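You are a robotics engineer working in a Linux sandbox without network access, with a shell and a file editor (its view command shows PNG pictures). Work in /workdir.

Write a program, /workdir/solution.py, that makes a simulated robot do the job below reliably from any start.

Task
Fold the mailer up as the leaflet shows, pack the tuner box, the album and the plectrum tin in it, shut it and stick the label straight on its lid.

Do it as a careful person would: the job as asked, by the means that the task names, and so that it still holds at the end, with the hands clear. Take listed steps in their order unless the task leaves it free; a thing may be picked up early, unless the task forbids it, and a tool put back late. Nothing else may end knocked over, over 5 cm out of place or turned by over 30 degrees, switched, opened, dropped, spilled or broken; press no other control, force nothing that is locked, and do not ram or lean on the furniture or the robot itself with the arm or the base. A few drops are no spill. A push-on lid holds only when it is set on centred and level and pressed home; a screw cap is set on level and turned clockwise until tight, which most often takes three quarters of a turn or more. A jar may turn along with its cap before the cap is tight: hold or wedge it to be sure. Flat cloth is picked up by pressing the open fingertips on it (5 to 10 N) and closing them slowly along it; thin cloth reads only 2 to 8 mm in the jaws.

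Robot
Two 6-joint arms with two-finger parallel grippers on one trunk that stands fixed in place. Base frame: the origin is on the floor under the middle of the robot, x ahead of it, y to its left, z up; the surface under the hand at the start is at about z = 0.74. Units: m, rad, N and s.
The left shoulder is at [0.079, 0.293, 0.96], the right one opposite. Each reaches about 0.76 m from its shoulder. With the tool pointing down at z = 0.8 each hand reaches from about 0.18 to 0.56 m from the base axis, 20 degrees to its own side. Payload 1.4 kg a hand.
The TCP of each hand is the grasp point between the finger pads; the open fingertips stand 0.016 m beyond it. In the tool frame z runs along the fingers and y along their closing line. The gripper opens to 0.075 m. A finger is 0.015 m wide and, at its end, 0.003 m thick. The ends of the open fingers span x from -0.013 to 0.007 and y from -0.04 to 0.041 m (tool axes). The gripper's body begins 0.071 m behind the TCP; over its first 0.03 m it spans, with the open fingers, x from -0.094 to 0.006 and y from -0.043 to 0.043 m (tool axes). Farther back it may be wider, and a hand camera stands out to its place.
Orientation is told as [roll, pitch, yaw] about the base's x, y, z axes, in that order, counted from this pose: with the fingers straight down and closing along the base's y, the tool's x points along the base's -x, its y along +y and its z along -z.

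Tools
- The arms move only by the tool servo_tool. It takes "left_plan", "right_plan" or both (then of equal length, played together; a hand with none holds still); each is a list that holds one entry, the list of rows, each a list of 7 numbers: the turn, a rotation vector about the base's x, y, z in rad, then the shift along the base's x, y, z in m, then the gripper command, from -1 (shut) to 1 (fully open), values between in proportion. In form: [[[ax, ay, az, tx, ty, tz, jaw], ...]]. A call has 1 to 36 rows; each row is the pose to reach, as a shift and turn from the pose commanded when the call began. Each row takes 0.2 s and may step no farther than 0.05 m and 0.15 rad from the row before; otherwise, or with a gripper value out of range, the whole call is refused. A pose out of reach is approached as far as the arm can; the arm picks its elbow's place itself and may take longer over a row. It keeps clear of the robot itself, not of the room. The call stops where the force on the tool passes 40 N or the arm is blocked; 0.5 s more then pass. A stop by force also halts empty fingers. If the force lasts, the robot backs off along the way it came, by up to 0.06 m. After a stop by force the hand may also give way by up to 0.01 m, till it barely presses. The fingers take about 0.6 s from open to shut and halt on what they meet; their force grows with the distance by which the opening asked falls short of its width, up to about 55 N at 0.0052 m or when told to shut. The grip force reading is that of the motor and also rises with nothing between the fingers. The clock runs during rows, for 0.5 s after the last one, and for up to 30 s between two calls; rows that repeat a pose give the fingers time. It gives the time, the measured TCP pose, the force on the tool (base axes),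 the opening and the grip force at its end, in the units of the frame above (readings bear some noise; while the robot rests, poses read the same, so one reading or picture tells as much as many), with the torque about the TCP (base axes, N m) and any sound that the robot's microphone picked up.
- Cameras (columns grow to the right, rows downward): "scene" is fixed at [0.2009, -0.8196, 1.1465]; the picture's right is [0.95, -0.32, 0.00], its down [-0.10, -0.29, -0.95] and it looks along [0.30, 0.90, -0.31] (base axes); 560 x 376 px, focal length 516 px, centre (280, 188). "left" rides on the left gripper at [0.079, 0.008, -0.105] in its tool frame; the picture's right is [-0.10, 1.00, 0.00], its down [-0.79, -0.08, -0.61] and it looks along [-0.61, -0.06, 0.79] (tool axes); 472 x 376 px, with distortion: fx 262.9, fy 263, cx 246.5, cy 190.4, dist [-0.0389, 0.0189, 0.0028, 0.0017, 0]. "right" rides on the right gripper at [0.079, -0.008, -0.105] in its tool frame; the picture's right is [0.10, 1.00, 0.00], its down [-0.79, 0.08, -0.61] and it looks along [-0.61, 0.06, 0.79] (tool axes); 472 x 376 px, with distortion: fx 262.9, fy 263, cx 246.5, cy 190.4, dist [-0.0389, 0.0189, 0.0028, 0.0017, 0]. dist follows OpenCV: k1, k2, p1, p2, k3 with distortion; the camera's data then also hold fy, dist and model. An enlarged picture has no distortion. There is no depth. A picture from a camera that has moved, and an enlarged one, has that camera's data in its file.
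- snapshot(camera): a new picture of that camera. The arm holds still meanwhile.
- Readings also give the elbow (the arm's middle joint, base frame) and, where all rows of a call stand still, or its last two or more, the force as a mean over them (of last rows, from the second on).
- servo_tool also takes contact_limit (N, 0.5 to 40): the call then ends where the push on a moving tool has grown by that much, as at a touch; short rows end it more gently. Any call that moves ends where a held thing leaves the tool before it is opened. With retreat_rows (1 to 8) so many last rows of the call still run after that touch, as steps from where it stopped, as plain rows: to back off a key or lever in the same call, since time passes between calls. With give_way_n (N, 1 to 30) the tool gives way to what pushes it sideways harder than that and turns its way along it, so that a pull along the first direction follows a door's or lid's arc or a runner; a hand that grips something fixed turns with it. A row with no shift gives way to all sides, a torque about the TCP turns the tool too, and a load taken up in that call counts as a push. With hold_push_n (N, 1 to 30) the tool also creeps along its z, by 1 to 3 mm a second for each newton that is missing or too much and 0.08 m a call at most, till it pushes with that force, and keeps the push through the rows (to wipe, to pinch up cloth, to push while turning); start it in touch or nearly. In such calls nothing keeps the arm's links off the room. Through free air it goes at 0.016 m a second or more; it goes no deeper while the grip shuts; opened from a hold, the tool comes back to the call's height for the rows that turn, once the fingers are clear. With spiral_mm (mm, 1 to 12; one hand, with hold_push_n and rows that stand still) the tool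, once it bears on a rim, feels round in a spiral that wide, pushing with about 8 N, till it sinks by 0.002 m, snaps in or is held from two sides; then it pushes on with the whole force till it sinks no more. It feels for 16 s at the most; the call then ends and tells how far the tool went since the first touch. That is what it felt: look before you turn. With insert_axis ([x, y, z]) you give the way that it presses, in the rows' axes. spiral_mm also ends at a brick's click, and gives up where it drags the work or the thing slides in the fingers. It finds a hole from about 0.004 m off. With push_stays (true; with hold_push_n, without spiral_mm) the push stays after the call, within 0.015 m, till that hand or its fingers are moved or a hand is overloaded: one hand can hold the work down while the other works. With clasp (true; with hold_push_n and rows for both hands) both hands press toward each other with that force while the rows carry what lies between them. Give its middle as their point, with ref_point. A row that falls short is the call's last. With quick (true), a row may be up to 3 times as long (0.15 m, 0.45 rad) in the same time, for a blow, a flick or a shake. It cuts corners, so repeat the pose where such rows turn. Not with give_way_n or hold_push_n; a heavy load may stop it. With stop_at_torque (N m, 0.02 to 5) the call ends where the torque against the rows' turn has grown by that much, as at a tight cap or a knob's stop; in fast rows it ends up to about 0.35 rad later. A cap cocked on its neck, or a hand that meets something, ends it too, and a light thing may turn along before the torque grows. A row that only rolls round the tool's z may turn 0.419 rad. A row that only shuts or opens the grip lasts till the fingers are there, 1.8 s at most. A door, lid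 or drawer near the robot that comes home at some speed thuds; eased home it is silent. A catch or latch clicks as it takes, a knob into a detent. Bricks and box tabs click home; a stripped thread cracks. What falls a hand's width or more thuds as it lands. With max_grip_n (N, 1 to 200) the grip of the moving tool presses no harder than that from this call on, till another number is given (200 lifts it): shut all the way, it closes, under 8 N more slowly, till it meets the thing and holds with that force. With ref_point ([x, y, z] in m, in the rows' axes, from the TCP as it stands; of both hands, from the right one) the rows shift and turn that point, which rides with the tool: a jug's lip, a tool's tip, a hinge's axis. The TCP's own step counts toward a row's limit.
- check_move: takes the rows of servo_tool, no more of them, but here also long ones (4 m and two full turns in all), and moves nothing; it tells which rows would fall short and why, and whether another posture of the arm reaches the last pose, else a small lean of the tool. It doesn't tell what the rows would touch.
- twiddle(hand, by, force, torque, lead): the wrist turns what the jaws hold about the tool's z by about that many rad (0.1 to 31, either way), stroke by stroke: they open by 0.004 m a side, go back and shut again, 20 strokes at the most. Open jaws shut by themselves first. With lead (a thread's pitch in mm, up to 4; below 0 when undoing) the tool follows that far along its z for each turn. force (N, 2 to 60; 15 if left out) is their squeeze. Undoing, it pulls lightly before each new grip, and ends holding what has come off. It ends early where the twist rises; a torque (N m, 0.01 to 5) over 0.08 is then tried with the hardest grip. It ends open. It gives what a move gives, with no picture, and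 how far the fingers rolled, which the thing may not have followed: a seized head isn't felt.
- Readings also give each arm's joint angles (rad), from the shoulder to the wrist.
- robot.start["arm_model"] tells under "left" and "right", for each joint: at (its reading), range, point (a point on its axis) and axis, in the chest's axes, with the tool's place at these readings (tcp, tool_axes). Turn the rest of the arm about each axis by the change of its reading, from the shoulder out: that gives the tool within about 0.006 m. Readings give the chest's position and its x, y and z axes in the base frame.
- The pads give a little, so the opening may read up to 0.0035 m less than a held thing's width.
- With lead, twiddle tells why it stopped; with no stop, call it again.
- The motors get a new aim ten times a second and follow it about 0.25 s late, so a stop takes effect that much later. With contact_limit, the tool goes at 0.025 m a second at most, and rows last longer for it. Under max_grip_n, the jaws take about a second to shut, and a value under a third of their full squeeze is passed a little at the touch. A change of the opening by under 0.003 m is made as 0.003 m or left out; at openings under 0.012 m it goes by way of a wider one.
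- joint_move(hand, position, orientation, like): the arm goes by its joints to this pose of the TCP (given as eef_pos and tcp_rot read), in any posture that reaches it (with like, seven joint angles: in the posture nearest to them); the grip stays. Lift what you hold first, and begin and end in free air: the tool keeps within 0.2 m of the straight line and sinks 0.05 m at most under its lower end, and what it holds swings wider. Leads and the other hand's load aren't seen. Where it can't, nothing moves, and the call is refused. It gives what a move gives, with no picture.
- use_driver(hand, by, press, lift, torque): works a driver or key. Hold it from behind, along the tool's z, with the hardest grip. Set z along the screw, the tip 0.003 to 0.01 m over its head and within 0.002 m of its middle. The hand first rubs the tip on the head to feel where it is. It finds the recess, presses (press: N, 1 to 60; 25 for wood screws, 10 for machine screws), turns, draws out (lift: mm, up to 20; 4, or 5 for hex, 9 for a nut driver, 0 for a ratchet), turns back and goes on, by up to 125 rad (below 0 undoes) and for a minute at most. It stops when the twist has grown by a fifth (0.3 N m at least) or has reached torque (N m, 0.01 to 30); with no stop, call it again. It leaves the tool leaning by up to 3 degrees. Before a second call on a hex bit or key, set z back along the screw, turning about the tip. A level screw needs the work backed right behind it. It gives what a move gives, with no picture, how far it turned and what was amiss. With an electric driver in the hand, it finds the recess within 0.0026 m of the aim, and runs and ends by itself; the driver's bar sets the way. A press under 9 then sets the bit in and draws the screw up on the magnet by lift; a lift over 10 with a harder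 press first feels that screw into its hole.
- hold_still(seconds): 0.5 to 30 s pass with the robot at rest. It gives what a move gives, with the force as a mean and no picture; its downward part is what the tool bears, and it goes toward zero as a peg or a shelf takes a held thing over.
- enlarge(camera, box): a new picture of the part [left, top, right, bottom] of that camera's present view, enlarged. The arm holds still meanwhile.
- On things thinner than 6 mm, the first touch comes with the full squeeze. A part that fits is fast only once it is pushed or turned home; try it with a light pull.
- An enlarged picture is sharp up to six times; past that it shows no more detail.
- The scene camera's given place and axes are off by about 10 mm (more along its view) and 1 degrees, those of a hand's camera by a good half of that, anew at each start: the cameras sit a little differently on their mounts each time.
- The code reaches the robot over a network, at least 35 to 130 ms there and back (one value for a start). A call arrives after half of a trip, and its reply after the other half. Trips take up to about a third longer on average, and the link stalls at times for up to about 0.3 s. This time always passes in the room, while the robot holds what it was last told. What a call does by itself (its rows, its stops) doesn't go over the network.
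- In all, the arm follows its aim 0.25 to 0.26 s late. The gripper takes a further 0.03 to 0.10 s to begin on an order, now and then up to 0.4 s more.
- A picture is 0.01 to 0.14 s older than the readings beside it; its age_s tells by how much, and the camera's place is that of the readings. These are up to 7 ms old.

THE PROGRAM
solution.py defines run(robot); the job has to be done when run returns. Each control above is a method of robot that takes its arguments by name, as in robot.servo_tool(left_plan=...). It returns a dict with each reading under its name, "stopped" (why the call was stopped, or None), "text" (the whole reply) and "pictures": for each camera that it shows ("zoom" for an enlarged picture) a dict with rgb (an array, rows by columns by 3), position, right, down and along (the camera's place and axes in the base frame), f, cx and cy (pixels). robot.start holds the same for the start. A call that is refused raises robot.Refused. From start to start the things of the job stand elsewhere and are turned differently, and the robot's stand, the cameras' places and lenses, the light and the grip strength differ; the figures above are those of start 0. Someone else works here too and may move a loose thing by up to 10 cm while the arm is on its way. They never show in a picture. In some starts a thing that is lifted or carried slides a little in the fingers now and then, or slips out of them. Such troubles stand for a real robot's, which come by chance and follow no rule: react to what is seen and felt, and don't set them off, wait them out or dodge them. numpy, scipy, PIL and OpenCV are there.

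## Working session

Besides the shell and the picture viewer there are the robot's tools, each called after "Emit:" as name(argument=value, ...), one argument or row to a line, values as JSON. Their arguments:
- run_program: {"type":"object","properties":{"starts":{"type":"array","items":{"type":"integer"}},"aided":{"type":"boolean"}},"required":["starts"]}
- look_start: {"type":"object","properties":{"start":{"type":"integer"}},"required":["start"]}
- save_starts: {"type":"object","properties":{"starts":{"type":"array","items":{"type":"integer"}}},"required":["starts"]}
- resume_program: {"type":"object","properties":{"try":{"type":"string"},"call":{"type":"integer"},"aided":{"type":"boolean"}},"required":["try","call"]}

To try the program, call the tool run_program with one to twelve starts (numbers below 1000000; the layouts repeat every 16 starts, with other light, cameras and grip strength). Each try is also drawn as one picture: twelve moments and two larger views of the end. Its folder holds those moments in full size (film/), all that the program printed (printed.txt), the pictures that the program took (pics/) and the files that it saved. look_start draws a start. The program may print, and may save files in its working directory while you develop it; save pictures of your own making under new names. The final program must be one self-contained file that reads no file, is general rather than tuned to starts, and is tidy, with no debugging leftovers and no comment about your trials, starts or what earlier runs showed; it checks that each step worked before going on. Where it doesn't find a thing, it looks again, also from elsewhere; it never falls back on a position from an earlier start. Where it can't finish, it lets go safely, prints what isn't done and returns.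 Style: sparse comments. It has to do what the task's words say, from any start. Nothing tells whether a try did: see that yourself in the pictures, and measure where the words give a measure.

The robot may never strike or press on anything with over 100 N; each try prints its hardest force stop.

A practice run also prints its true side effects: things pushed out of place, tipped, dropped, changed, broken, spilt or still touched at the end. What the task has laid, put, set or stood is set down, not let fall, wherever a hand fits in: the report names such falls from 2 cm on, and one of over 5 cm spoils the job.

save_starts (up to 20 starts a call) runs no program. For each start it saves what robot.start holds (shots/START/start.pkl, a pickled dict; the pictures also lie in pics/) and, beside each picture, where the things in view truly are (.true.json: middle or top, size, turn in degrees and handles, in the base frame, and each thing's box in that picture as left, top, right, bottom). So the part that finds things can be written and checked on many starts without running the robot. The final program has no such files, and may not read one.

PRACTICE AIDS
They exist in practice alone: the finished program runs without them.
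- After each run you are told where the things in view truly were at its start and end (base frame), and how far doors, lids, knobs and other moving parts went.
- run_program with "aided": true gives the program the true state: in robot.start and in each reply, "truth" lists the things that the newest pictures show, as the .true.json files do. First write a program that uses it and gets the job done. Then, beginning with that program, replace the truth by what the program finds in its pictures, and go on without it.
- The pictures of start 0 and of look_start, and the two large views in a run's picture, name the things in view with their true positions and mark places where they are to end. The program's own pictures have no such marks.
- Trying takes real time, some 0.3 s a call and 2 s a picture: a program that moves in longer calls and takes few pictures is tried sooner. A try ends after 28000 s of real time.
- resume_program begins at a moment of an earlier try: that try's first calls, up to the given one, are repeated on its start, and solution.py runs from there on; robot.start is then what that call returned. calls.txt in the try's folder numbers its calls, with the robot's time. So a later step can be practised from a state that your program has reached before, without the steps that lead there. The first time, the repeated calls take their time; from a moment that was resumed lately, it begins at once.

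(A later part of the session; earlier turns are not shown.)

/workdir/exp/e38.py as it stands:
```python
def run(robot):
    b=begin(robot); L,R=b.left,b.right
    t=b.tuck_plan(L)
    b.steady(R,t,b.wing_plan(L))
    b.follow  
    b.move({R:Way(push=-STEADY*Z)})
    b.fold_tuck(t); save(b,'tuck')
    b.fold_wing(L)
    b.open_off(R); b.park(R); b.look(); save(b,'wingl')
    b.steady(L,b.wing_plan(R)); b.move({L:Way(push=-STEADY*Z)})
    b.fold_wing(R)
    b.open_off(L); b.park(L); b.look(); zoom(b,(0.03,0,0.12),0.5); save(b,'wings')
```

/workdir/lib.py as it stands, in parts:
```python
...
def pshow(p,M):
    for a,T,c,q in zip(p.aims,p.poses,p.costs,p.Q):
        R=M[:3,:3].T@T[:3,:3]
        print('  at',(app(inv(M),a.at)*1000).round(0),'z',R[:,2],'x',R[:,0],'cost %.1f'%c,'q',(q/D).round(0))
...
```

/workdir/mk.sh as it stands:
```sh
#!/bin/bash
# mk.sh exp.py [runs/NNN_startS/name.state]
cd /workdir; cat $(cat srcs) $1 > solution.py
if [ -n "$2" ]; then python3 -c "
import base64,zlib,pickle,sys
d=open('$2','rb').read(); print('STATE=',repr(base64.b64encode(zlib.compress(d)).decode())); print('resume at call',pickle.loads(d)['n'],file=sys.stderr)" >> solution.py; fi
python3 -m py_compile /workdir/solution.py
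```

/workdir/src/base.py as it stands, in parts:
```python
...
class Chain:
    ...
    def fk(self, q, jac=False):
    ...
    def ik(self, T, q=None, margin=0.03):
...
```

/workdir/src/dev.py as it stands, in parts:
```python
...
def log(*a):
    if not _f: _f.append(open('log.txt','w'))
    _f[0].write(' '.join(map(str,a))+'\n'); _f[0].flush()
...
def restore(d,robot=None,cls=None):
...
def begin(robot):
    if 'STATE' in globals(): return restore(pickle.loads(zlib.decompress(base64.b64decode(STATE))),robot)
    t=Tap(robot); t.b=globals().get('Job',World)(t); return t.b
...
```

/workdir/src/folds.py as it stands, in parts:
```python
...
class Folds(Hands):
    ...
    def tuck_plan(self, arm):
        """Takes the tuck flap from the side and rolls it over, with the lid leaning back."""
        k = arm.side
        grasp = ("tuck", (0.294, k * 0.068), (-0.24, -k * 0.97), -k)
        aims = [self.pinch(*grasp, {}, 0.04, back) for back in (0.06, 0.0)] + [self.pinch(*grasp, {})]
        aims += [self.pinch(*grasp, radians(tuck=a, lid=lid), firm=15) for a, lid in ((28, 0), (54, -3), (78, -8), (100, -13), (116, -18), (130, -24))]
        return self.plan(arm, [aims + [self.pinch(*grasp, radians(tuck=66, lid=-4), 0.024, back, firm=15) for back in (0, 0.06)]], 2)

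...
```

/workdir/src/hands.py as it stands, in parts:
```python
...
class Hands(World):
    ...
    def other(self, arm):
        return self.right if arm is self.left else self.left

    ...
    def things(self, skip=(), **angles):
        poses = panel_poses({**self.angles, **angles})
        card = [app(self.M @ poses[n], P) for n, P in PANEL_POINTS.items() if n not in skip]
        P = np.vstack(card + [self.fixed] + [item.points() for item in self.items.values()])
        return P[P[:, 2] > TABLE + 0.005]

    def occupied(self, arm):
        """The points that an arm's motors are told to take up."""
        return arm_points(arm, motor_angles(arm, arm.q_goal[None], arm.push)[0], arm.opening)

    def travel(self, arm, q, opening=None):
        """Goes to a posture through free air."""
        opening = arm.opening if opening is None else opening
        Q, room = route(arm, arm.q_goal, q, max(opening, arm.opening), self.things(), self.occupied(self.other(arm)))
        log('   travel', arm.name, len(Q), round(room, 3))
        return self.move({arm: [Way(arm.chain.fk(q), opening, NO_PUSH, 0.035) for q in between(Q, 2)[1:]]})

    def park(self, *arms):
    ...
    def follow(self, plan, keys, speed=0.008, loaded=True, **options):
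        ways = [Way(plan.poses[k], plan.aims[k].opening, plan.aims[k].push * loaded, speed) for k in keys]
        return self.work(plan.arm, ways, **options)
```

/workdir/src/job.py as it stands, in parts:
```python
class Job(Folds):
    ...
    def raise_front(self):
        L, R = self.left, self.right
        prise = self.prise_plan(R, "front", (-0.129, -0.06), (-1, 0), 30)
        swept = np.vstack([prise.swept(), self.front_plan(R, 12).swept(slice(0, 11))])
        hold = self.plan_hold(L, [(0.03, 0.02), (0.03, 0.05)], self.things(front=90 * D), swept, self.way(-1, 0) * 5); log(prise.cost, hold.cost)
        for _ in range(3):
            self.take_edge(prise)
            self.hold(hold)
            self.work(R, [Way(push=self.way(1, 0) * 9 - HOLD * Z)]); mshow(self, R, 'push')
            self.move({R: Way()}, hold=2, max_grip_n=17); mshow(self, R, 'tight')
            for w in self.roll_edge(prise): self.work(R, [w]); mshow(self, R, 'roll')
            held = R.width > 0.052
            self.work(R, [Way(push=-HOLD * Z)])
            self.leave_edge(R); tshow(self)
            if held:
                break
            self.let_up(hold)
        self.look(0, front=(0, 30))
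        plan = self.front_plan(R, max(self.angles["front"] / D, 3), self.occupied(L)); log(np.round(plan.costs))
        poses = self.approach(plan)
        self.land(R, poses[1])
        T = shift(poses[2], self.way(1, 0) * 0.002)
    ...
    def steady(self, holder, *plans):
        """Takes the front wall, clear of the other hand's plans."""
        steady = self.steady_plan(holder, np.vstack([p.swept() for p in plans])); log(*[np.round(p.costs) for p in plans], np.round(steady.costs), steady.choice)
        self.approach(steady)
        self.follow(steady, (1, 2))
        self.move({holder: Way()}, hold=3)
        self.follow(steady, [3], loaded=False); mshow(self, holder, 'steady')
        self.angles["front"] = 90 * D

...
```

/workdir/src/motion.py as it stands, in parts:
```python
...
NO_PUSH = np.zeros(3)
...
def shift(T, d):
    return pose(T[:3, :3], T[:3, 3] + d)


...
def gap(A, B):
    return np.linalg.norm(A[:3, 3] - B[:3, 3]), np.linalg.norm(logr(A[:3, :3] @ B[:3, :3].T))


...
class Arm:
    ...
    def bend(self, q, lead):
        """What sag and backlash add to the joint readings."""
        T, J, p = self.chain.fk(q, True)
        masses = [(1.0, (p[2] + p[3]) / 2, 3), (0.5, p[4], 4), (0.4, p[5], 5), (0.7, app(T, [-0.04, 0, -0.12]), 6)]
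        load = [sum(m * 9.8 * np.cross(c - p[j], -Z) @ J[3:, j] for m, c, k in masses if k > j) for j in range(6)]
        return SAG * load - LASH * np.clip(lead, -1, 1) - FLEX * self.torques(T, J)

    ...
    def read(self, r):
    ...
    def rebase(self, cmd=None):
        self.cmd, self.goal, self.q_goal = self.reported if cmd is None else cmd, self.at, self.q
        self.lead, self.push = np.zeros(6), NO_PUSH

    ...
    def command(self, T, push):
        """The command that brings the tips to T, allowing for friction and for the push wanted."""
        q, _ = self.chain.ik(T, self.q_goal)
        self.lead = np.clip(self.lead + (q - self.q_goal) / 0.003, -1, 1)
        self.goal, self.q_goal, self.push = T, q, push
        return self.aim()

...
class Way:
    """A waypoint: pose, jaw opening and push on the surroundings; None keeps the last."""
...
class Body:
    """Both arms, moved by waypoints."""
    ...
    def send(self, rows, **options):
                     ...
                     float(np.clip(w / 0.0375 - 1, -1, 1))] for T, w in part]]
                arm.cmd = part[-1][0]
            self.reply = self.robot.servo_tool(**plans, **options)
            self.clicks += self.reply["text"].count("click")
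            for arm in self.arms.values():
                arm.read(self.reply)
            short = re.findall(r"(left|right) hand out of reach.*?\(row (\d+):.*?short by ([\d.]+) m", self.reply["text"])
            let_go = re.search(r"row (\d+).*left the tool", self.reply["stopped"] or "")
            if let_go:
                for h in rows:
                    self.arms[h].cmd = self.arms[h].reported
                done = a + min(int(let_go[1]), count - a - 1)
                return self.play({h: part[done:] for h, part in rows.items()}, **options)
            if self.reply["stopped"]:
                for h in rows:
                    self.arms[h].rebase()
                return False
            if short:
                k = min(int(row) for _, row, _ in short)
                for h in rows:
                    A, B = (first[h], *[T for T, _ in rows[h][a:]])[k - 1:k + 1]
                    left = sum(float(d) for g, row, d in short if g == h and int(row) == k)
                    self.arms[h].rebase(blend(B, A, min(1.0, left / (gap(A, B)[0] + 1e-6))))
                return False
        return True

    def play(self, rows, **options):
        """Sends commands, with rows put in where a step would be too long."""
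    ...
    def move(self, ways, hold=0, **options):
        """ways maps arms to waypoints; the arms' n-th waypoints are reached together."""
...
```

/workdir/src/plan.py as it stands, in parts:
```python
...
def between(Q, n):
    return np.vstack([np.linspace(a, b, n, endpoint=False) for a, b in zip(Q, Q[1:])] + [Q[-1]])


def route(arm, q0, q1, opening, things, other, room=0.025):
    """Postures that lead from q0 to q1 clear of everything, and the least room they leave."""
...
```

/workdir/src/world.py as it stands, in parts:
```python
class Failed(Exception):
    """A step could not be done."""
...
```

View /workdir/pics/m.png

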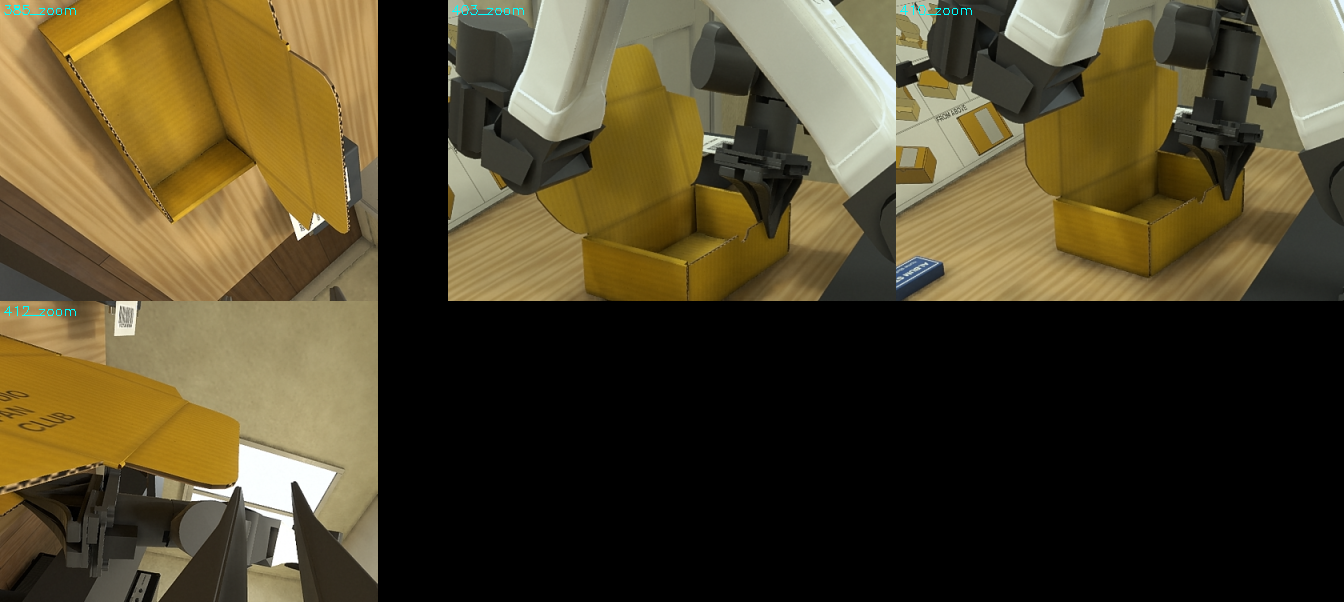

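```bash
cd /workdir; cut -c1-230 runs/062_start3/trace.txt | grep ' l ' | sed 's/{.*//' | head -30; sed -n 340,350p runs/062_start3/calls.txt | cut -c1-200
```

```text
343 l goal [ 63.3 131.2 243.3] at [ 90.5 104.4 273.2] cmd [ 77.  135.2 249.5] push [0. 0. 0.] F [ 0.  -0.2 -0.1] w 0.04 q [  5.1  31.3  79.   60.7   8.7 -87. ] 
344 l goal [ 63.3 131.2 243.3] at [ 99.1 120.7 263.6] cmd [ 80.2 151.7 238.9] push [0. 0. 0.] F [-0.4 -0.3 -0.8] w 0.04 q [  2.9  36.3  73.6  69.6   7.7 -94.7] 
345 l goal [ 63.3 131.2 243.3] at [ 86.8 122.  261.8] cmd [ 64.  155.3 251.7] push [0. 0. 0.] F [ 2.6  0.1 -0.1] w 0.04 q [  2.7  35.4  74.7  74.6   8.8 -99.9] 
347 l goal [ 66.5  68.1 228.7] at [ 98.7  41.5 252.2] cmd [ 73.7  64.2 248.8] push [0. 0. 0.] F [ 3.1  1.4 -0.4] w 0.0 q [ 12.8  27.  100.6  -2.4   8.  -39. ] 
348 l goal [ 66.5  68.1 228.7] at [ 98.5  41.5 252.7] cmd [ 73.7  64.2 248.8] push [0. 0. 0.] F [3.3 0.3 0.3] w 0.0 q [ 12.8  26.9 100.4  -1.8   8.  -39.5] 
349 l goal [ 53.7  68.1 216.2] at [ 82.1  42.7 253. ] cmd [ 56.4  64.3 241.7] push [0. 0. 0.] F [ 2.2 -0.6  0.1] w 0.0 q [ 12.9  22.3 124.3 -49.5   8.2 -58.9] 
350 l goal [ 67.5  68.1 192.3] at [ 94.8  43.7 252.6] cmd [ 65.8  64.8 194.8] push [0. 0. 0.] F [-1.1  1.3  7.4] w 0.0 q [ 13.   35.6 125.9 -86.8   9.2 -80.1] 
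351 l goal [ 91.5  68.1 172.2] at [126.2  48.8 242.8] cmd [ 95.   71.2 175.6] push [0. 0. 0.] F [-1.8  1.5  8. ] w 0.0 q [  12.1   44.4  116.   -84.5    8.4 -103.5] 
354 l goal [ 58.9  68.1 204.8] at [100.7  50.8 251.7] cmd [ 71.2  67.5 229.1] push [0. 0. 0.] F [0.9 4.  1.1] w 0.0 q [ 12.3  29.6 126.3 -72.   10.8 -71. ] 
355 l goal [ 52.1  68.1 210.5] at [ 94.2  46.8 263.4] cmd [ 58.3  66.2 238.8] push [0. 0. 0.] F [2.1 2.  0. ] w 0.0238 q [ 12.6  27.2 126.1 -72.4  10.1 -59.3] 
356 l goal [ 39.6 126.3 217.7] at [ 76.3  98.5 259.9] cmd [ 49.1 130.5 249. ] push [0. 0. 0.] F [ 2.2  0.3 -1.2] w 0.0241 q [  4.8  24.6 131.8 -78.8   4.6 -52.4] 
357 l goal [ 75.6 100.5 261.5] at [ 75.6 100.5 261.5] cmd [ 49.1 130.5 249. ] push [0. 0. 0.] F [ 2.   0.8 -1.6] w 0.0241 q [  4.5  24.7 131.8 -80.4   4.2 -51.5] 
361 l goal [ 76.3  93.7 273.3] at [ 76.3  93.7 273.3] cmd [ 59.1 120.5 261.8] push [0. 0. 0.] F [-1.8 -0.   0.4] w 0.0371 q [  5.3  25.1 129.3 -83.3   4.5 -44.9] 
363 l goal [ 83.3  90.7 284.7] at [ 83.3  90.7 284.7] cmd [ 66.4 118.  264.5] push [0. 0. 0.] F [-3.  -0.9 -0.2] w 0.05 q [  6.1  26.4 126.3 -86.5   5.1 -42.3] 
340 748.3 s servo_tool
341 749.1 s servo_tool
342 750.5 s servo_tool
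343 754.7 s servo_tool
344 755.5 s servo_tool
345 756.4 s servo_tool
346 756.5 s snapshot
347 759.4 s servo_tool
348 760.8 s servo_tool
349 763.3 s servo_tool
350 765.1 s servo_tool
```

```bash
cd /workdir; cat > t1.py <<'E'
from lib import *
b=restore(pickle.load(open('runs/061_start3/side-1.state','rb'))); L,R=b.left,b.right
p=b.tuck_plan(L); pshow(p,b.M); print(L.zero/D)
for q in p.Q: print((L.bend(q,np.zeros(6))/D).round(1))
E
python3 t1.py; ls runs/062_start3 runs/062_start3/film; grep -h -o 'q \[[^]]*\]' runs/0[4-6]*/trace.txt | tr -d 'q[]' | awk '{print int($5/5)*5}' | sort -n | uniq -c | head
```

```text
  at [ 66. 126. 243.] z [ 0.05 -0.96 -0.27] x [ 0.03  0.27 -0.96] cost 3.0 q [   2.   35.   75.   84.   16. -107.]
  at [ 67.  68. 229.] z [-0.   -0.97 -0.24] x [ 0.03  0.24 -0.97] cost 0.1 q [ 10.  33.  83.  61.  14. -89.]
  at [ 67.  68. 229.] z [ 0.02 -0.97 -0.24] x [ 0.03  0.24 -0.97] cost 0.1 q [ 10.  31.  87.  55.  14. -84.]
  at [ 58.  68. 225.] z [ 0.1  -0.97 -0.21] x [ 0.42  0.24 -0.87] cost 0.0 q [ 10.  18. 110.  23.  14. -87.]
  at [ 54.  68. 216.] z [ 0.18 -0.97 -0.16] x [ 0.73  0.24 -0.64] cost 0.0 q [ 10.  13. 129. -13.  14. -88.]
  at [ 59.  68. 205.] z [ 0.22 -0.97 -0.09] x [ 0.9   0.24 -0.37] cost 0.0 q [ 10.  20. 138. -46.  15. -89.]
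  at [ 68.  68. 193.] z [ 0.23 -0.97 -0.03] x [ 0.97  0.23 -0.09] cost 0.1 q [ 10.  32. 139. -74.  15. -92.]
  at [ 78.  68. 182.] z [ 0.21 -0.98 -0.01] x [0.97 0.21 0.1 ] cost 1.1 q [ 10.  40. 135. -82.  13. -99.]
  at [ 92.  68. 172.] z [ 0.21 -0.98 -0.01] x [0.95 0.2  0.23] cost 4.0 q [  10.   44.  131.  -82.   13. -106.]
  at [ 52.  68. 211.] z [ 0.2  -0.97 -0.12] x [ 0.84  0.23 -0.48] cost 0.0 q [ 10.  15. 136. -33.  14. -89.]
  at [ 40. 126. 218.] z [ 0.26 -0.96 -0.12] x [ 0.83  0.29 -0.48] cost 1.1 q [   0.   10.  134.   -6.    9. -109.]
[ 0.36 -0.22  1.08  0.72  1.13  1.22]
[ 0.   0.   0.7 -0.   0.   0. ]
[0.  0.  0.7 0.1 0.  0. ]
[0.  0.  0.8 0.1 0.  0. ]
[0.  0.  0.8 0.3 0.  0. ]
[0.  0.  0.7 0.4 0.  0. ]
[0.  0.  0.6 0.4 0.  0. ]
[0.  0.  0.5 0.4 0.  0. ]
[0.  0.  0.4 0.4 0.  0. ]
[0.  0.  0.4 0.4 0.  0. ]
[0.  0.  0.7 0.4 0.  0. ]
[0.  0.  0.7 0.3 0.  0. ]
runs/062_start3:
calls.txt
film
film.png
log.txt
pics
printed.txt
shot0338.pkl
shot0346.pkl
shot0352.pkl
shot0358.pkl
shot0359.pkl
shot0360.pkl
shot0362.pkl
solution.py
trace.txt
tuck.state

runs/062_start3/film:
00_555s.png
01_585s.png
02_585s.png
03_616s.png
04_656s.png
05_656s.png
06_691s.png
07_691s.png
08_731s.png
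09_772s.png
10_772s.png
11_786s.png
      3 0
      9 5
      4 10
      1 15
      3 20
      9 25
     34 30
     23 35
     33 40
     90 45
```

```bash
cd /workdir; cat > exp/e39.py <<'E'
def run(robot):
    b=begin(robot); L,R=b.left,b.right
    t=b.tuck_plan(L)
    Q, room = route(L, L.q_goal, t.Q[0], 0.04, b.things(), b.occupied(R)); log((Q/D).round(0))
    def rep():
        log((L.q_goal/D).round(1),(L.q/D).round(1),(np.array(b.reply['left_joint angles'])/D).round(1),(L.chain.ik(L.cmd,L.q_goal,0)[0]/D).round(1),np.round(gap(L.cmd,L.reported),3))
    for q in between(Q,2)[1:]:
        b.move({L:Way(L.chain.fk(q),0.04,NO_PUSH,0.035)}); rep()
    log(b.reply['text'])
    for k in range(1,9):
        b.move({L:Way(shift(t.poses[k],0.06*Y+0.02*Z),speed=0.008)}); rep()
    log(b.reply['text'])
E
./mk.sh exp/e39.py runs/061_start3/side-1.state
```

```text
resume at call 334
```

Emit:
resume_program(
  try="061_start3",
  call=334,
)

```text
start 3: the program ran to its end; ended at 755 s after 24 calls; force stops 0; side effects: none; picture: runs/063_start3/film.png
truly, at the start (base frame, m): mailer middle [0.364, -0.008, 0.741], turned -90.0 degrees; tuner box middle [0.432, 0.293, 0.749], turned 22.0 degrees; mailer inside top [0.368, -0.008, 0.743], turned -90.0 degrees; album middle [0.573, 0.24, 0.748], turned 86.0 degrees; plectrum tin middle [0.256, 0.31, 0.748], turned -111.0 degrees; label middle [0.484, -0.266, 0.815], turned -97.0 degrees; mailer front wall middle [0.266, -0.007, 0.741], turned to 0.0 degrees (shut 90.0, open 0.0); mailer right front ear middle [0.266, -0.142, 0.741], turned to -0.0 degrees (shut 90.0, open 0.0); mailer left inner wall middle [0.365, 0.201, 0.741], turned to 0.0 degrees (shut 90.0, open 0.0); mailer right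 outer wall middle [0.362, -0.148, 0.741], turned to 0.0 degrees (shut 90.0, open 0.0); mailer left wall top middle [0.365, 0.167, 0.741], turned to 0.0 degrees (shut 90.0, open 0.0); mailer right wall top middle [0.362, -0.183, 0.741], turned to 0.0 degrees (shut 90.0, open 0.0); mailer left outer wall middle [0.365, 0.132, 0.741], turned to 0.0 degrees (shut 90.0, open 0.0); mailer left front ear middle [0.268, 0.128, 0.741], turned to -0.0 degrees (shut 90.0, open 0.0); mailer right inner wall middle [0.362, -0.217, 0.741], turned to 0.0 degrees (shut 90.0, open 0.0); mailer back wall middle [0.462, -0.009, 0.741], turned to -0.0 degrees (shut 90.0, open 0.0)
truly, at the end (base frame, m): mailer middle [0.378, 0.004, 0.741], turned -99.0 degrees; tuner box middle [0.432, 0.293, 0.749], turned 22.0 degrees; mailer inside top [0.382, 0.004, 0.743], turned -99.0 degrees; album middle [0.573, 0.24, 0.748], turned 86.0 degrees; plectrum tin middle [0.256, 0.31, 0.748], turned -111.0 degrees; label middle [0.484, -0.266, 0.815], turned -97.0 degrees; mailer tuck flap middle [0.442, -0.006, 0.962], turned to -0.9 degrees (shut 90.0, open 0.0); mailer left lid wing middle [0.463, 0.113, 0.871], turned to -1.2 degrees (shut 90.0, open 0.0); mailer lid middle [0.443, -0.006, 0.869], turned to 1.1 degrees (shut 90.0, open 0.0); mailer left wall top middle [0.394, 0.108, 0.805], turned to 80.0 degrees (shut 90.0, open 0.0); mailer right lid wing middle [0.423, -0.125, 0.871], turned to 0.3 degrees (shut 90.0, open 0.0); mailer left inner wall middle [0.394, 0.104, 0.775], turned to 99.3 degrees (shut 90.0, open 0.0); mailer left outer wall middle [0.395, 0.111, 0.773], turned to 89.6 degrees (shut 90.0, open 0.0); mailer back wall middle [0.444, -0.006, 0.773], turned to 89.6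 degrees (shut 90.0, open 0.0); mailer left front ear middle [0.358, 0.114, 0.772], turned to 89.6 degrees (shut 90.0, open 0.0); mailer right wall top middle [0.361, -0.1, 0.805], turned to 79.8 degrees (shut 90.0, open 0.0)
truly, parts that move: mailer front wall turns from 90 (shut) to 0 (open) degrees: 0 at the start, 0 to 89.6 on the way, 89.6 at the end; mailer right front ear turns from 90 (shut) to 0 (open) degrees: -0 at the start, -0 to 89.6 on the way, 89.6 at the end; mailer left inner wall turns from 90 (shut) to 0 (open) degrees: 0 at the start, 0 to 99.3 on the way, 99.3 at the end; mailer right outer wall turns from 90 (shut) to 0 (open) degrees: 0 at the start, 0 to 89.6 on the way, 89.6 at the end; mailer left wall top turns from 90 (shut) to 0 (open) degrees: 0 at the start, 0 to 80 on the way, 80 at the end; mailer right wall top turns from 90 (shut) to 0 (open) degrees: 0 at the start, 0 to 79.8 on the way, 79.8 at the end; mailer left outer wall turns from 90 (shut) to 0 (open) degrees: 0 at the start, 0 to 89.6 on the way, 89.6 at the end; mailer left front ear turns from 90 (shut) to 0 (open) degrees: -0 at the start, -0 to 89.6 on the way, 89.6 at the end
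```

```bash
cd /workdir; cat $(ls -dt /workdir/runs/*/ | head -1)/log.txt | cut -c1-260 | grep -v -E '^(right|chest)' 
```

```text
[[  17.  -24.   92.   82.   76.  -86.]
 [  14.  -18.   89.   82.   69.  -89.]
 [  11.  -11.   86.   83.   62.  -91.]
 [   9.   -4.   84.   84.   55.  -94.]
 [   7.    3.   82.   84.   47.  -96.]
 [   5.   11.   80.   84.   39.  -99.]
 [   4.   19.   78.   84.   32. -102.]
 [   3.   27.   77.   84.   24. -104.]
 [   2.   35.   75.   84.   16. -107.]]
[ 15.5 -20.8  90.5  82.2  72.5 -87.3] [ 15.5 -13.9  82.2  82.   64.2 -89.4] [ 15.1 -13.6   0.   80.4  81.   63.  -90.9] [ 14.6 -18.9  87.5  82.7  70.  -89.9] [0.047 0.145]
[ 13.9 -17.6  88.9  82.4  69.  -88.6] [ 14.7 -11.1  80.7  82.1  61.9 -89.6] [ 14.2 -10.7   0.   78.8  81.2  60.6 -91.2] [ 13.1 -15.7  86.   82.9  66.5 -91.3] [0.046 0.132]
[ 12.5 -14.3  87.6  82.7  65.4 -90. ] [ 13.2  -7.8  79.2  82.5  57.9 -91.2] [ 12.7  -7.5   0.   77.4  81.6  56.6 -92.7] [ 11.7 -12.3  84.7  83.2  63.  -92.6] [0.047 0.14 ]
[ 11.1 -10.9  86.3  82.9  61.9 -91.3] [ 11.9  -4.4  77.8  83.   54.6 -92.1] [ 11.3  -4.1   0.   75.9  82.2  53.3 -93.7] [ 10.3  -9.   83.4  83.5  59.4 -93.9] [0.045 0.132]
[  9.9  -7.4  85.2  83.3  58.2 -92.6] [ 10.8  -1.1  76.9  83.3  50.9 -93.1] [ 10.3  -0.9   0.   75.1  82.3  49.7 -94.5] [  9.1  -5.5  82.2  83.8  55.7 -95.2] [0.044 0.131]
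[  8.7  -3.9  84.1  83.6  54.6 -93.8] [  9.8   1.9  76.1  83.2  47.1 -93.8] [  9.3   2.3   0.   74.2  82.4  45.9 -95.4] [  7.8  -2.   81.1  84.2  52.1 -96.5] [0.045 0.134]
[  7.6  -0.3  83.1  83.6  50.8 -95.1] [  8.9   5.1  75.2  83.4  43.  -94.8] [  8.4   5.4   0.   73.4  82.4  41.8 -96.2] [  6.8   1.6  80.1  84.2  48.4 -97.7] [0.045 0.139]
[  6.6   3.3  82.1  83.6  47.1 -96.4] [  8.1   8.6  74.8  83.2  39.8 -95.7] [  7.6   8.9   0.   72.9  82.4  38.5 -97.1] [  5.8   5.3  79.1  84.2  44.6 -99. ] [0.042 0.126]
[  5.8   7.1  81.2  83.6  43.3 -97.7] [  7.6  11.6  74.5  82.9  35.6 -96.1] [  7.1  11.9   0.   72.6  82.2  34.4 -97.7] [   4.9    9.    78.2   84.2   40.8 -100.3] [0.043 0.128]
[  5.   10.8  80.2  83.6  39.5 -98.9] [  6.7  15.4  73.4  83.1  32.1 -96.9] [  6.2  15.6   0.   71.7  82.   30.9 -98.3] [   4.1   12.7   77.2   84.3   37.  -101.5] [0.042 0.119]
[   4.3   14.7   79.3   83.6   35.6 -100.2] [  6.3  18.1  73.4  82.3  28.1 -97.2] [  5.8  18.5   0.   71.5  81.6  26.9 -98.8] [   3.5   16.6   76.3   84.3   33.1 -102.8] [0.042 0.119]
[   3.7   18.6   78.4   83.6   31.7 -101.5] [  5.9  21.7  73.6  81.2  24.3 -97.2] [  5.4  22.1   0.   71.7  80.6  23.  -98.8] [   2.9   20.5   75.4   84.3   29.2 -104.1] [0.04  0.112]
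[   3.3   22.7   77.5   83.6   27.8 -102.8] [  5.7  25.1  73.6  79.4  20.  -97.4] [  5.2  25.4   0.   71.7  78.6  18.7 -98.8] [   2.5   24.6   74.5   84.3   25.3 -105.4] [0.042 0.118]
[   2.9   26.8   76.6   83.6   23.9 -104.1] [  5.4  27.7  74.3  76.1  16.1 -96.7] [  4.9  28.3   0.   71.9  76.1  14.8 -98.7] [   2.1   28.7   73.6   84.3   21.4 -106.7] [0.044 0.122]
[   2.6   31.1   75.7   83.6   19.9 -105.4] [  5.3  30.1  74.6  71.   12.  -94.2] [  4.8  30.5   0.   72.6  70.5  10.8 -96. ] [   1.8   33.    72.8   84.4   17.5 -108. ] [0.052 0.143]
[   2.4   35.4   74.8   83.7   16.  -106.8] [  5.   31.7  78.4  61.5   8.2 -87.7] [  4.5  31.8   0.   76.8  60.1   6.9 -88.7] [   1.5   37.4   71.9   84.6   13.6 -109.4] [0.051 0.139]
time_s: 745.8
left_eef_pos: [0.4824, 0.1062, 1.0277]
left_tcp_rot: [0.968, -1.36, -2.606]
left_ft_force: [0.7, 1.8, 0.3]
left_wrist_torque: [0.04, -0.03, -0.02]
left_width: 0.04
left_grip_force: 0.0
left_joint angles: [0.079, 0.555, 0.0, 1.34, 1.049, 0.12, -1.548]
left_elbow: [0.2189, 0.2869, 1.1842]
left joints allow a turn about the tool's z of: [0.524, -3.665]
[   2.    38.1   70.7   86.3   15.6 -116.3] [  4.8  35.5  74.3  64.1   6.9 -95.3] [  4.3  36.    0.   72.2  63.7   5.6 -97.1] [   1.2   40.    67.8   87.1   13.1 -117.1] [0.049 0.138]
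[   1.9   37.    72.5   86.3   15.2 -115.3] [  4.7  34.4  76.7  63.8   6.6 -95.3] [  4.2  34.8   0.   74.5  63.8   5.3 -96.9] [   1.    35.6   71.9   87.1   12.7 -115.1] [0.045 0.138]
[   1.1   23.5   95.1   68.6   12.6 -116.3] [  4.3  19.4 104.4  28.2   4.9 -81.4] [  3.8  19.6   0.  102.5  27.3   3.6 -83.1] [   0.2   22.    94.5   66.3   10.2 -117.1] [0.039 0.125]
[   0.4   13.8  116.2   35.5    9.2 -116.3] [  4.2  17.3 128.8 -61.7   4.4 -40.3] [  3.7  17.5   0.  127.1 -63.1   3.2 -41.7] [  -0.4   12.3  115.5   33.1    6.7 -117.2] [0.054 0.149]
  !! call 355 left hand out of reach, approached as far as the arm can: row 2 (row 2: joint 4, 5 at its end (1 is at the shoulder); short by 0.003 m and 0.07 rad)
[  4.2  22.6 129.9 -82.4   4.4 -35.2] [  4.2  22.6 129.9 -82.4   4.4 -35.2] [  3.7  23.    0.  128.2 -83.7   3.2 -36.6] [  -0.6   11.3  121.3   20.1    5.6 -117.2] [0.054 0.149]
  !! call 356 left hand out of reach, approached as far as the arm can: row 1 (row 1: joint 4, 5 at its end (1 is at the shoulder); short by 0.01 m and 0.052 rad)
[  4.6  23.8 129.9 -86.6   4.3 -34.1] [  4.6  23.8 129.9 -86.6   4.3 -34.1] [  4.1  24.1   0.  128.2 -87.4   3.3 -35.7] [   0.5   10.7  123.5    6.1    4.2 -107. ] [0.042 0.122]
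  !! call 357 left hand out of reach, approached as far as the arm can: row 1 (row 1: joint 4, 5 at its end (1 is at the shoulder); short by 0.018 m and 0.087 rad)
[  5.9  24.9 128.1 -87.    4.7 -35.8] [  5.9  24.9 128.1 -87.    4.7 -35.8] [  5.4  25.3   0.  126.3 -88.3   3.4 -37.1] [  1.5  12.3 127.7 -17.8   3.3 -90.6] [0.044 0.127]
  !! call 358 left hand out of reach, approached as far as the arm can: row 1 (row 1: joint 4, 5 at its end (1 is at the shoulder); short by 0.007 m and 0.052 rad)
[  8.3  28.4 123.6 -87.    4.9 -36.9] [  8.3  28.4 123.6 -87.    4.9 -36.9] [  7.8  28.7   0.  121.8 -88.3   3.7 -38.6] [  3.9  22.3 130.3 -68.9   2.8 -56.2] [0.042 0.092]
time_s: 754.9
left_eef_pos: [0.4686, 0.0786, 1.0295]
left_tcp_rot: [1.604, -0.412, 3.049]
left_ft_force: [-2.1, 0.6, 0.2]
left_wrist_torque: [-0.03, -0.02, -0.04]
left_width: 0.04
left_grip_force: 0.0
left_joint angles: [0.136, 0.501, 0.0, 2.126, -1.541, 0.065, -0.674]
left_elbow: [0.206, 0.2799, 1.1911]
left hand out of reach, approached as far as the arm can: row 1 (row 1: joint 4, 5 at its end (1 is at the shoulder); short by 0.007 m and 0.052 rad)
left joints allow a turn about the tool's z of: [1.222, -2.793]
```

```bash
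cd /workdir; cat > t1.py <<'E'
from lib import *
for n in ('side1','side-1'):
    b=restore(pickle.load(open(f'runs/061_start3/{n}.state','rb'))); L,R=b.left,b.right
    for a in (L,R): print(n,a.name,gap(a.cmd,a.reported),gap(a.goal,a.at))
E
python3 t1.py; grep -E ' l ' runs/061_start3/trace.txt | sed 's/{.*//' | tail -22 | cut -c1-170; grep '!!' runs/061_start3/log.txt
```

```text
side1 left (np.float64(0.009643173997739495), np.float64(0.039103054036922665)) (np.float64(0.0036889766885964638), np.float64(0.021765014362261016))
side1 right (np.float64(0.00859830176993831), np.float64(0.04172492075987419)) (np.float64(0.005619963289148364), np.float64(0.02270269956607591))
side-1 left (np.float64(0.05042837900164768), np.float64(0.1660621510388521)) (np.float64(0.04744048988247368), np.float64(0.15898490454877656))
side-1 right (np.float64(0.009809879216666106), np.float64(0.040158503363542354)) (np.float64(0.005142965266243524), np.float64(0.025774330406630314))
283 l goal [-16.1 103.4  13.2] at [-16.2 103.8   7.4] cmd [-2.2 95.6 19.1] push [0. 0. 0.] F [ 1.7 -1.  -1.3] w 0.0158 q [ 33.9  27.  126.2   8.   99.2  25.2] 
284 l goal [-16.1 103.4  13.2] at [-16.4 103.9   7.3] cmd [-2.2 95.6 19.1] push [0. 0. 0.] F [ 2.1 -0.4 -1.6] w 0.0299 q [ 33.9  27.  126.1   8.1  99.2  25.2] 
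285 l goal [-38.5 103.3  68.8] at [-29.9 101.5  72.3] cmd [-33.7 100.3  79.2] push [0. 0. 0.] F [ 2.4  0.2 -0.3] w 0.0299 q [ 35.9  13.  127.5  18.4 100.9  27.8] 
289 l goal [-90.4 208.6 380.4] at [-93.3 208.9 382.7] cmd [-92.3 204.5 403.7] push [0. 0. 0.] F [-0.3 -1.3 -1.9] w 0.0299 q [ 16.9 -25.   92.3  81.8  75.8 -85. ] 
293 l goal [-63.6  70.9  87.4] at [-69.4  73.5  82.8] cmd [-58.2  59.5  83.8] push [0. 0. 0.] F [0.9 1.5 1.1] w 0.04 q [ 31.1  13.  125.3  30.9  60.4 -62.6] 
294 l goal [-63.6  70.9  87.4] at [-63.5  70.5  86.2] cmd [-37.1  49.6 111.3] push [0. 0. 0.] F [ 0.8  0.1 -1.7] w 0.04 q [ 31.1  12.5 125.3  29.5  60.3 -62.2] 
296 l goal [-65.4  40.2  35.6] at [-66.2  40.9  35.2] cmd [-50.5  31.9  44.8] push [0. 0. 0.] F [1.4 1.5 3.4] w 0.0025 q [ 35.7  21.3 129.3  13.1  59.6 -56.1] 
297 l goal [-65.4  40.2  35.6] at [-66.2  40.8  35.2] cmd [-50.5  31.9  44.8] push [0. 0. 0.] F [1.  2.1 3.2] w 0.0025 q [ 35.7  21.3 129.3  13.   59.7 -56. ] 
298 l goal [-66.6  40.1  35.6] at [-66.4  36.3  37.7] cmd [-50.2  30.4  48.7] push [0. 0. 0.] F [2.1 0.1 0. ] w 0.0025 q [ 37.4  20.4 129.6  12.3  61.8 -55.2] 
303 l goal [-61.1  53.1  49. ] at [-63.   54.5  50.2] cmd [-43.2  42.9  64.6] push [0. 0. 0.] F [-1.3  0.1 -1. ] w 0.0025 q [ 33.5  20.1 126.8  19.4  56.5 -59. ] 
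305 l goal [-63.9  49.4  35.6] at [-66.   51.   36.8] cmd [-81.1  71.9  12. ] push [  0.   0. -12.] F [ 0.8  1.9 11.1] w 0.0025 q [ 37.1  20.  130.   13.1  62.3 -55.6] 
306 l goal [-63.9  49.4  35.6] at [-65.8  51.2  36.6] cmd [-78.9  65.   14.2] push [ -0.   -1.2 -12. ] F [-0.2  2.9 13.1] w 0.0025 q [ 37.2  20.  130.2  12.8  62.5 -55.4]
307 l goal [-63.9  49.4  35.6] at [-65.8  50.9  36.4] cmd [-77.9  62.   15.3] push [ -0.   -1.7 -12. ] F [ 0.9  3.9 14.1] w 0.0025 q [ 37.2  20.  130.2  12.8  62.5 -55.3]
308 l goal [-63.9  49.4  35.6] at [-66.1  50.7  36.3] cmd [-81.1  71.9  12. ] push [  0.   0. -12.] F [ 0.6  2.8 13.5] w 0.0025 q [ 37.2  20.  130.2  12.8  62.4 -55.3] 
309 l goal [-63.9  49.4  35.6] at [-66.   50.7  36.3] cmd [-81.1  71.9  12. ] push [  0.   0. -12.] F [-0.5  2.  15.9] w 0.0025 q [ 37.2  20.  130.2  12.7  62.5 -55.3] 
310 l goal [-63.9  49.4  35.6] at [-66.1  50.8  36.3] cmd [-81.1  71.9  12. ] push [  0.   0. -12.] F [-0.3  2.3 14.3] w 0.0025 q [ 37.3  20.  130.2  12.8  62.6 -55.3] 
311 l goal [-63.9  49.4  35.6] at [-66.1  50.8  36.3] cmd [-81.1  71.9  12. ] push [  0.   0. -12.] F [-0.3  2.4 13.9] w 0.0025 q [ 37.3  20.  130.2  12.8  62.6 -55.3] 
312 l goal [-63.9  49.4  35.6] at [-66.   50.8  36.3] cmd [-81.1  71.9  12. ] push [  0.   0. -12.] F [-0.2  1.6 13.5] w 0.0025 q [ 37.3  20.  130.2  12.8  62.6 -55.3] 
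320 l goal [-63.9  49.4  35.6] at [-61.2  48.8  38.8] cmd [-81.1  71.9  12. ] push [  0.   0. -12.] F [ 0.6 -3.  -0.7] w 0.0025 q [ 37.2  19.8 130.   12.1  62.7 -55.3] 
328 l goal [-63.9  49.4  35.6] at [-49.5  33.8  46.5] cmd [-50.4  41.4  42.4] push [0. 0. 0.] F [ 0.4  0.3 -1.5] w 0.0299 q [ 37.3  20.1 128.9   9.5  60.5 -55.2] 
329 l goal [-63.9  80.7  86.8] at [-26.9  46.6 118.7] cmd [-44.8  69.8 110.1] push [0. 0. 0.] F [-1.2 -0.1 -1.1] w 0.0299 q [ 32.   10.5 123.2  22.7  56.  -60.9] 
330 l goal [-89.3 219.7 380.4] at [-65.7 191.3 409.6] cmd [-89.7 224.1 403.5] push [0. 0. 0.] F [-1.  -0.7 -2.2] w 0.0299 q [ 16.9 -19.1  84.3  81.2  68.4 -88.3] 
  !! call 281 heard: click, click
  !! call 318 stopped: stopped in row 1 (right hand): the held thing left the tool; the commanded pose is now the measured one
  !! call 323 heard: click, click
```

```bash
cd /workdir; python3 - <<'E'
s=open('src/motion.py').read()
s=s.replace('''            if let_go:
                for h in rows:
                    self.arms[h].cmd = self.arms[h].reported
                done = a + min(int(let_go[1]), count - a - 1)
                return self.play({h: part[done:] for h, part in rows.items()}, **options)
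            if self.reply["stopped"]:
                for h in rows:
                    self.arms[h].rebase()
                return False
''','''            if let_go:
                still = {h: [(arm.cmd, arm.opening)] for h, arm in self.arms.items() if h not in rows}
                for arm in self.arms.values():
                    arm.cmd = arm.reported
                if still:
                    self.play(still)
                done = a + min(int(let_go[1]), count - a - 1)
                return self.play({h: part[done:] for h, part in rows.items()}, **options)
            if self.reply["stopped"]:
                for arm in self.arms.values():
                    arm.rebase()
                return False
''')
s+='''
    def resync(self, arm):
        """In free air: if the hand is far from where it was sent, gives the motors an absolute command."""
        distance, angle = gap(arm.at, arm.goal)
        if distance < 0.017 and angle < 0.08:
            return False
        arm.rebase()
        try:
            self.reply = self.robot.joint_move(hand=arm.name, position=self.reply[arm.name + "_eef_pos"], orientation=self.reply[arm.name + "_tcp_rot"],
                                               like=self.reply[arm.name + "_joint angles"])
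        except self.robot.Refused:
            return True
        arm.read(self.reply)
        return True
'''
open('src/motion.py','w').write(s)
s=open('src/hands.py').read()
s=s.replace('''        Q, room = route(arm, arm.q_goal, q, max(opening, arm.opening), self.things(), self.occupied(self.other(arm)))
        log('   travel', arm.name, len(Q), round(room, 3))
        return self.move({arm: [Way(arm.chain.fk(q), opening, NO_PUSH, 0.035) for q in between(Q, 2)[1:]]})
''','''        for _ in range(3):
            if self.resync(arm): log('  resync', arm.name)
            Q, room = route(arm, arm.q_goal, q, max(opening, arm.opening), self.things(), self.occupied(self.other(arm)))
            log('   travel', arm.name, len(Q), round(room, 3))
            done = self.move({arm: [Way(arm.chain.fk(p), opening, NO_PUSH, 0.035) for p in between(Q, 2)[1:]]})
            if done and gap(arm.at, arm.goal)[0] < 0.017:
                return
        raise Failed("the way was blocked")
''')
open('src/hands.py','w').write(s)
s=open('src/job.py').read()
s=s.replace("self.follow(steady, [3], loaded=False); mshow","self.follow(steady, [3], loaded=False); mshow")
open('src/job.py','w').write(s)
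E
./mk.sh exp/e38.py runs/061_start3/side-1.state
```

```text
resume at call 334
```

Emit:
resume_program(
  try="061_start3",
  call=334,
  aided=true,
)

```text
start 3: the program ran to its end; ended at 918 s after 88 calls; force stops 0; side effects: none; picture: runs/064_start3/film.png
truly, at the start (base frame, m): mailer middle [0.364, -0.008, 0.741], turned -90.0 degrees; tuner box middle [0.432, 0.293, 0.749], turned 22.0 degrees; mailer inside top [0.368, -0.008, 0.743], turned -90.0 degrees; album middle [0.573, 0.24, 0.748], turned 86.0 degrees; plectrum tin middle [0.256, 0.31, 0.748], turned -111.0 degrees; label middle [0.484, -0.266, 0.815], turned -97.0 degrees; mailer front wall middle [0.266, -0.007, 0.741], turned to 0.0 degrees (shut 90.0, open 0.0); mailer right front ear middle [0.266, -0.142, 0.741], turned to -0.0 degrees (shut 90.0, open 0.0); mailer left inner wall middle [0.365, 0.201, 0.741], turned to 0.0 degrees (shut 90.0, open 0.0); mailer right outer wall middle [0.362, -0.148, 0.741], turned to 0.0 degrees (shut 90.0, open 0.0); mailer left wall top middle [0.365, 0.167, 0.741], turned to 0.0 degrees (shut 90.0, open 0.0); mailer right wall top middle [0.362, -0.183, 0.741], turned to 0.0 degrees (shut 90.0, open 0.0); mailer left outer wall middle [0.365, 0.132, 0.741], turned to 0.0 degrees (shut 90.0, open 0.0); mailer left front ear middle [0.268, 0.128, 0.741], turned to -0.0 degrees (shut 90.0, open 0.0); mailer right inner wall middle [0.362, -0.217, 0.741], turned to 0.0 degrees (shut 90.0, open 0.0); mailer back wall middle [0.462, -0.009, 0.741], turned to -0.0 degrees (shut 90.0, open 0.0)
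truly, at the end (base frame, m): mailer middle [0.384, 0.001, 0.741], turned -100.0 degrees; tuner box middle [0.432, 0.293, 0.749], turned 22.0 degrees; mailer inside top [0.388, 0.0, 0.743], turned -100.0 degrees; album middle [0.573, 0.24, 0.748], turned 86.0 degrees; plectrum tin middle [0.256, 0.31, 0.748], turned -111.0 degrees; label middle [0.484, -0.266, 0.815], turned -97.0 degrees; mailer right lid wing middle [0.412, -0.101, 0.872], turned to 94.3 degrees (shut 90.0, open 0.0); mailer tuck flap middle [0.428, -0.007, 0.944], turned to 71.6 degrees (shut 90.0, open 0.0); mailer left lid wing middle [0.446, 0.087, 0.872], turned to 92.9 degrees (shut 90.0, open 0.0); mailer right wall top middle [0.366, -0.103, 0.805], turned to 80.2 degrees (shut 90.0, open 0.0); mailer left wall top middle [0.402, 0.104, 0.805], turned to 80.1 degrees (shut 90.0, open 0.0); mailer lid middle [0.452, -0.011, 0.869], turned to -1.3 degrees (shut 90.0, open 0.0); mailer left front ear middle [0.366, 0.111, 0.772], turned to 89.6 degrees (shut 90.0, open 0.0); mailer right outer wall middle [0.365, -0.106, 0.773], turned to 89.6 degrees (shut 90.0, open 0.0); mailer right inner wall middle [0.366, -0.099, 0.775], turned to 99.0 degrees (shut 90.0, open 0.0); mailer left outer wall middle [0.403, 0.108, 0.773], turned to 89.6 degrees (shut 90.0, open 0.0)
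truly, parts that move: mailer front wall turns from 90 (shut) to 0 (open) degrees: 0 at the start, 0 to 91.2 on the way, 89.1 at the end; mailer right front ear turns from 90 (shut) to 0 (open) degrees: -0 at the start, -0 to 89.6 on the way, 89.6 at the end; mailer left inner wall turns from 90 (shut) to 0 (open) degrees: 0 at the start, 0 to 99.3 on the way, 99.2 at the end; mailer right outer wall turns from 90 (shut) to 0 (open) degrees: 0 at the start, 0 to 89.7 on the way, 89.6 at the end; mailer left wall top turns from 90 (shut) to 0 (open) degrees: 0 at the start, 0 to 80.1 on the way, 80.1 at the end; mailer right wall top turns from 90 (shut) to 0 (open) degrees: 0 at the start, 0 to 80.2 on the way, 80.2 at the end; mailer left outer wall turns from 90 (shut) to 0 (open) degrees: 0 at the start, 0 to 89.7 on the way, 89.6 at the end; mailer left front ear turns from 90 (shut) to 0 (open) degrees: -0 at the start, -0 to 89.6 on the way, 89.6 at the end
```

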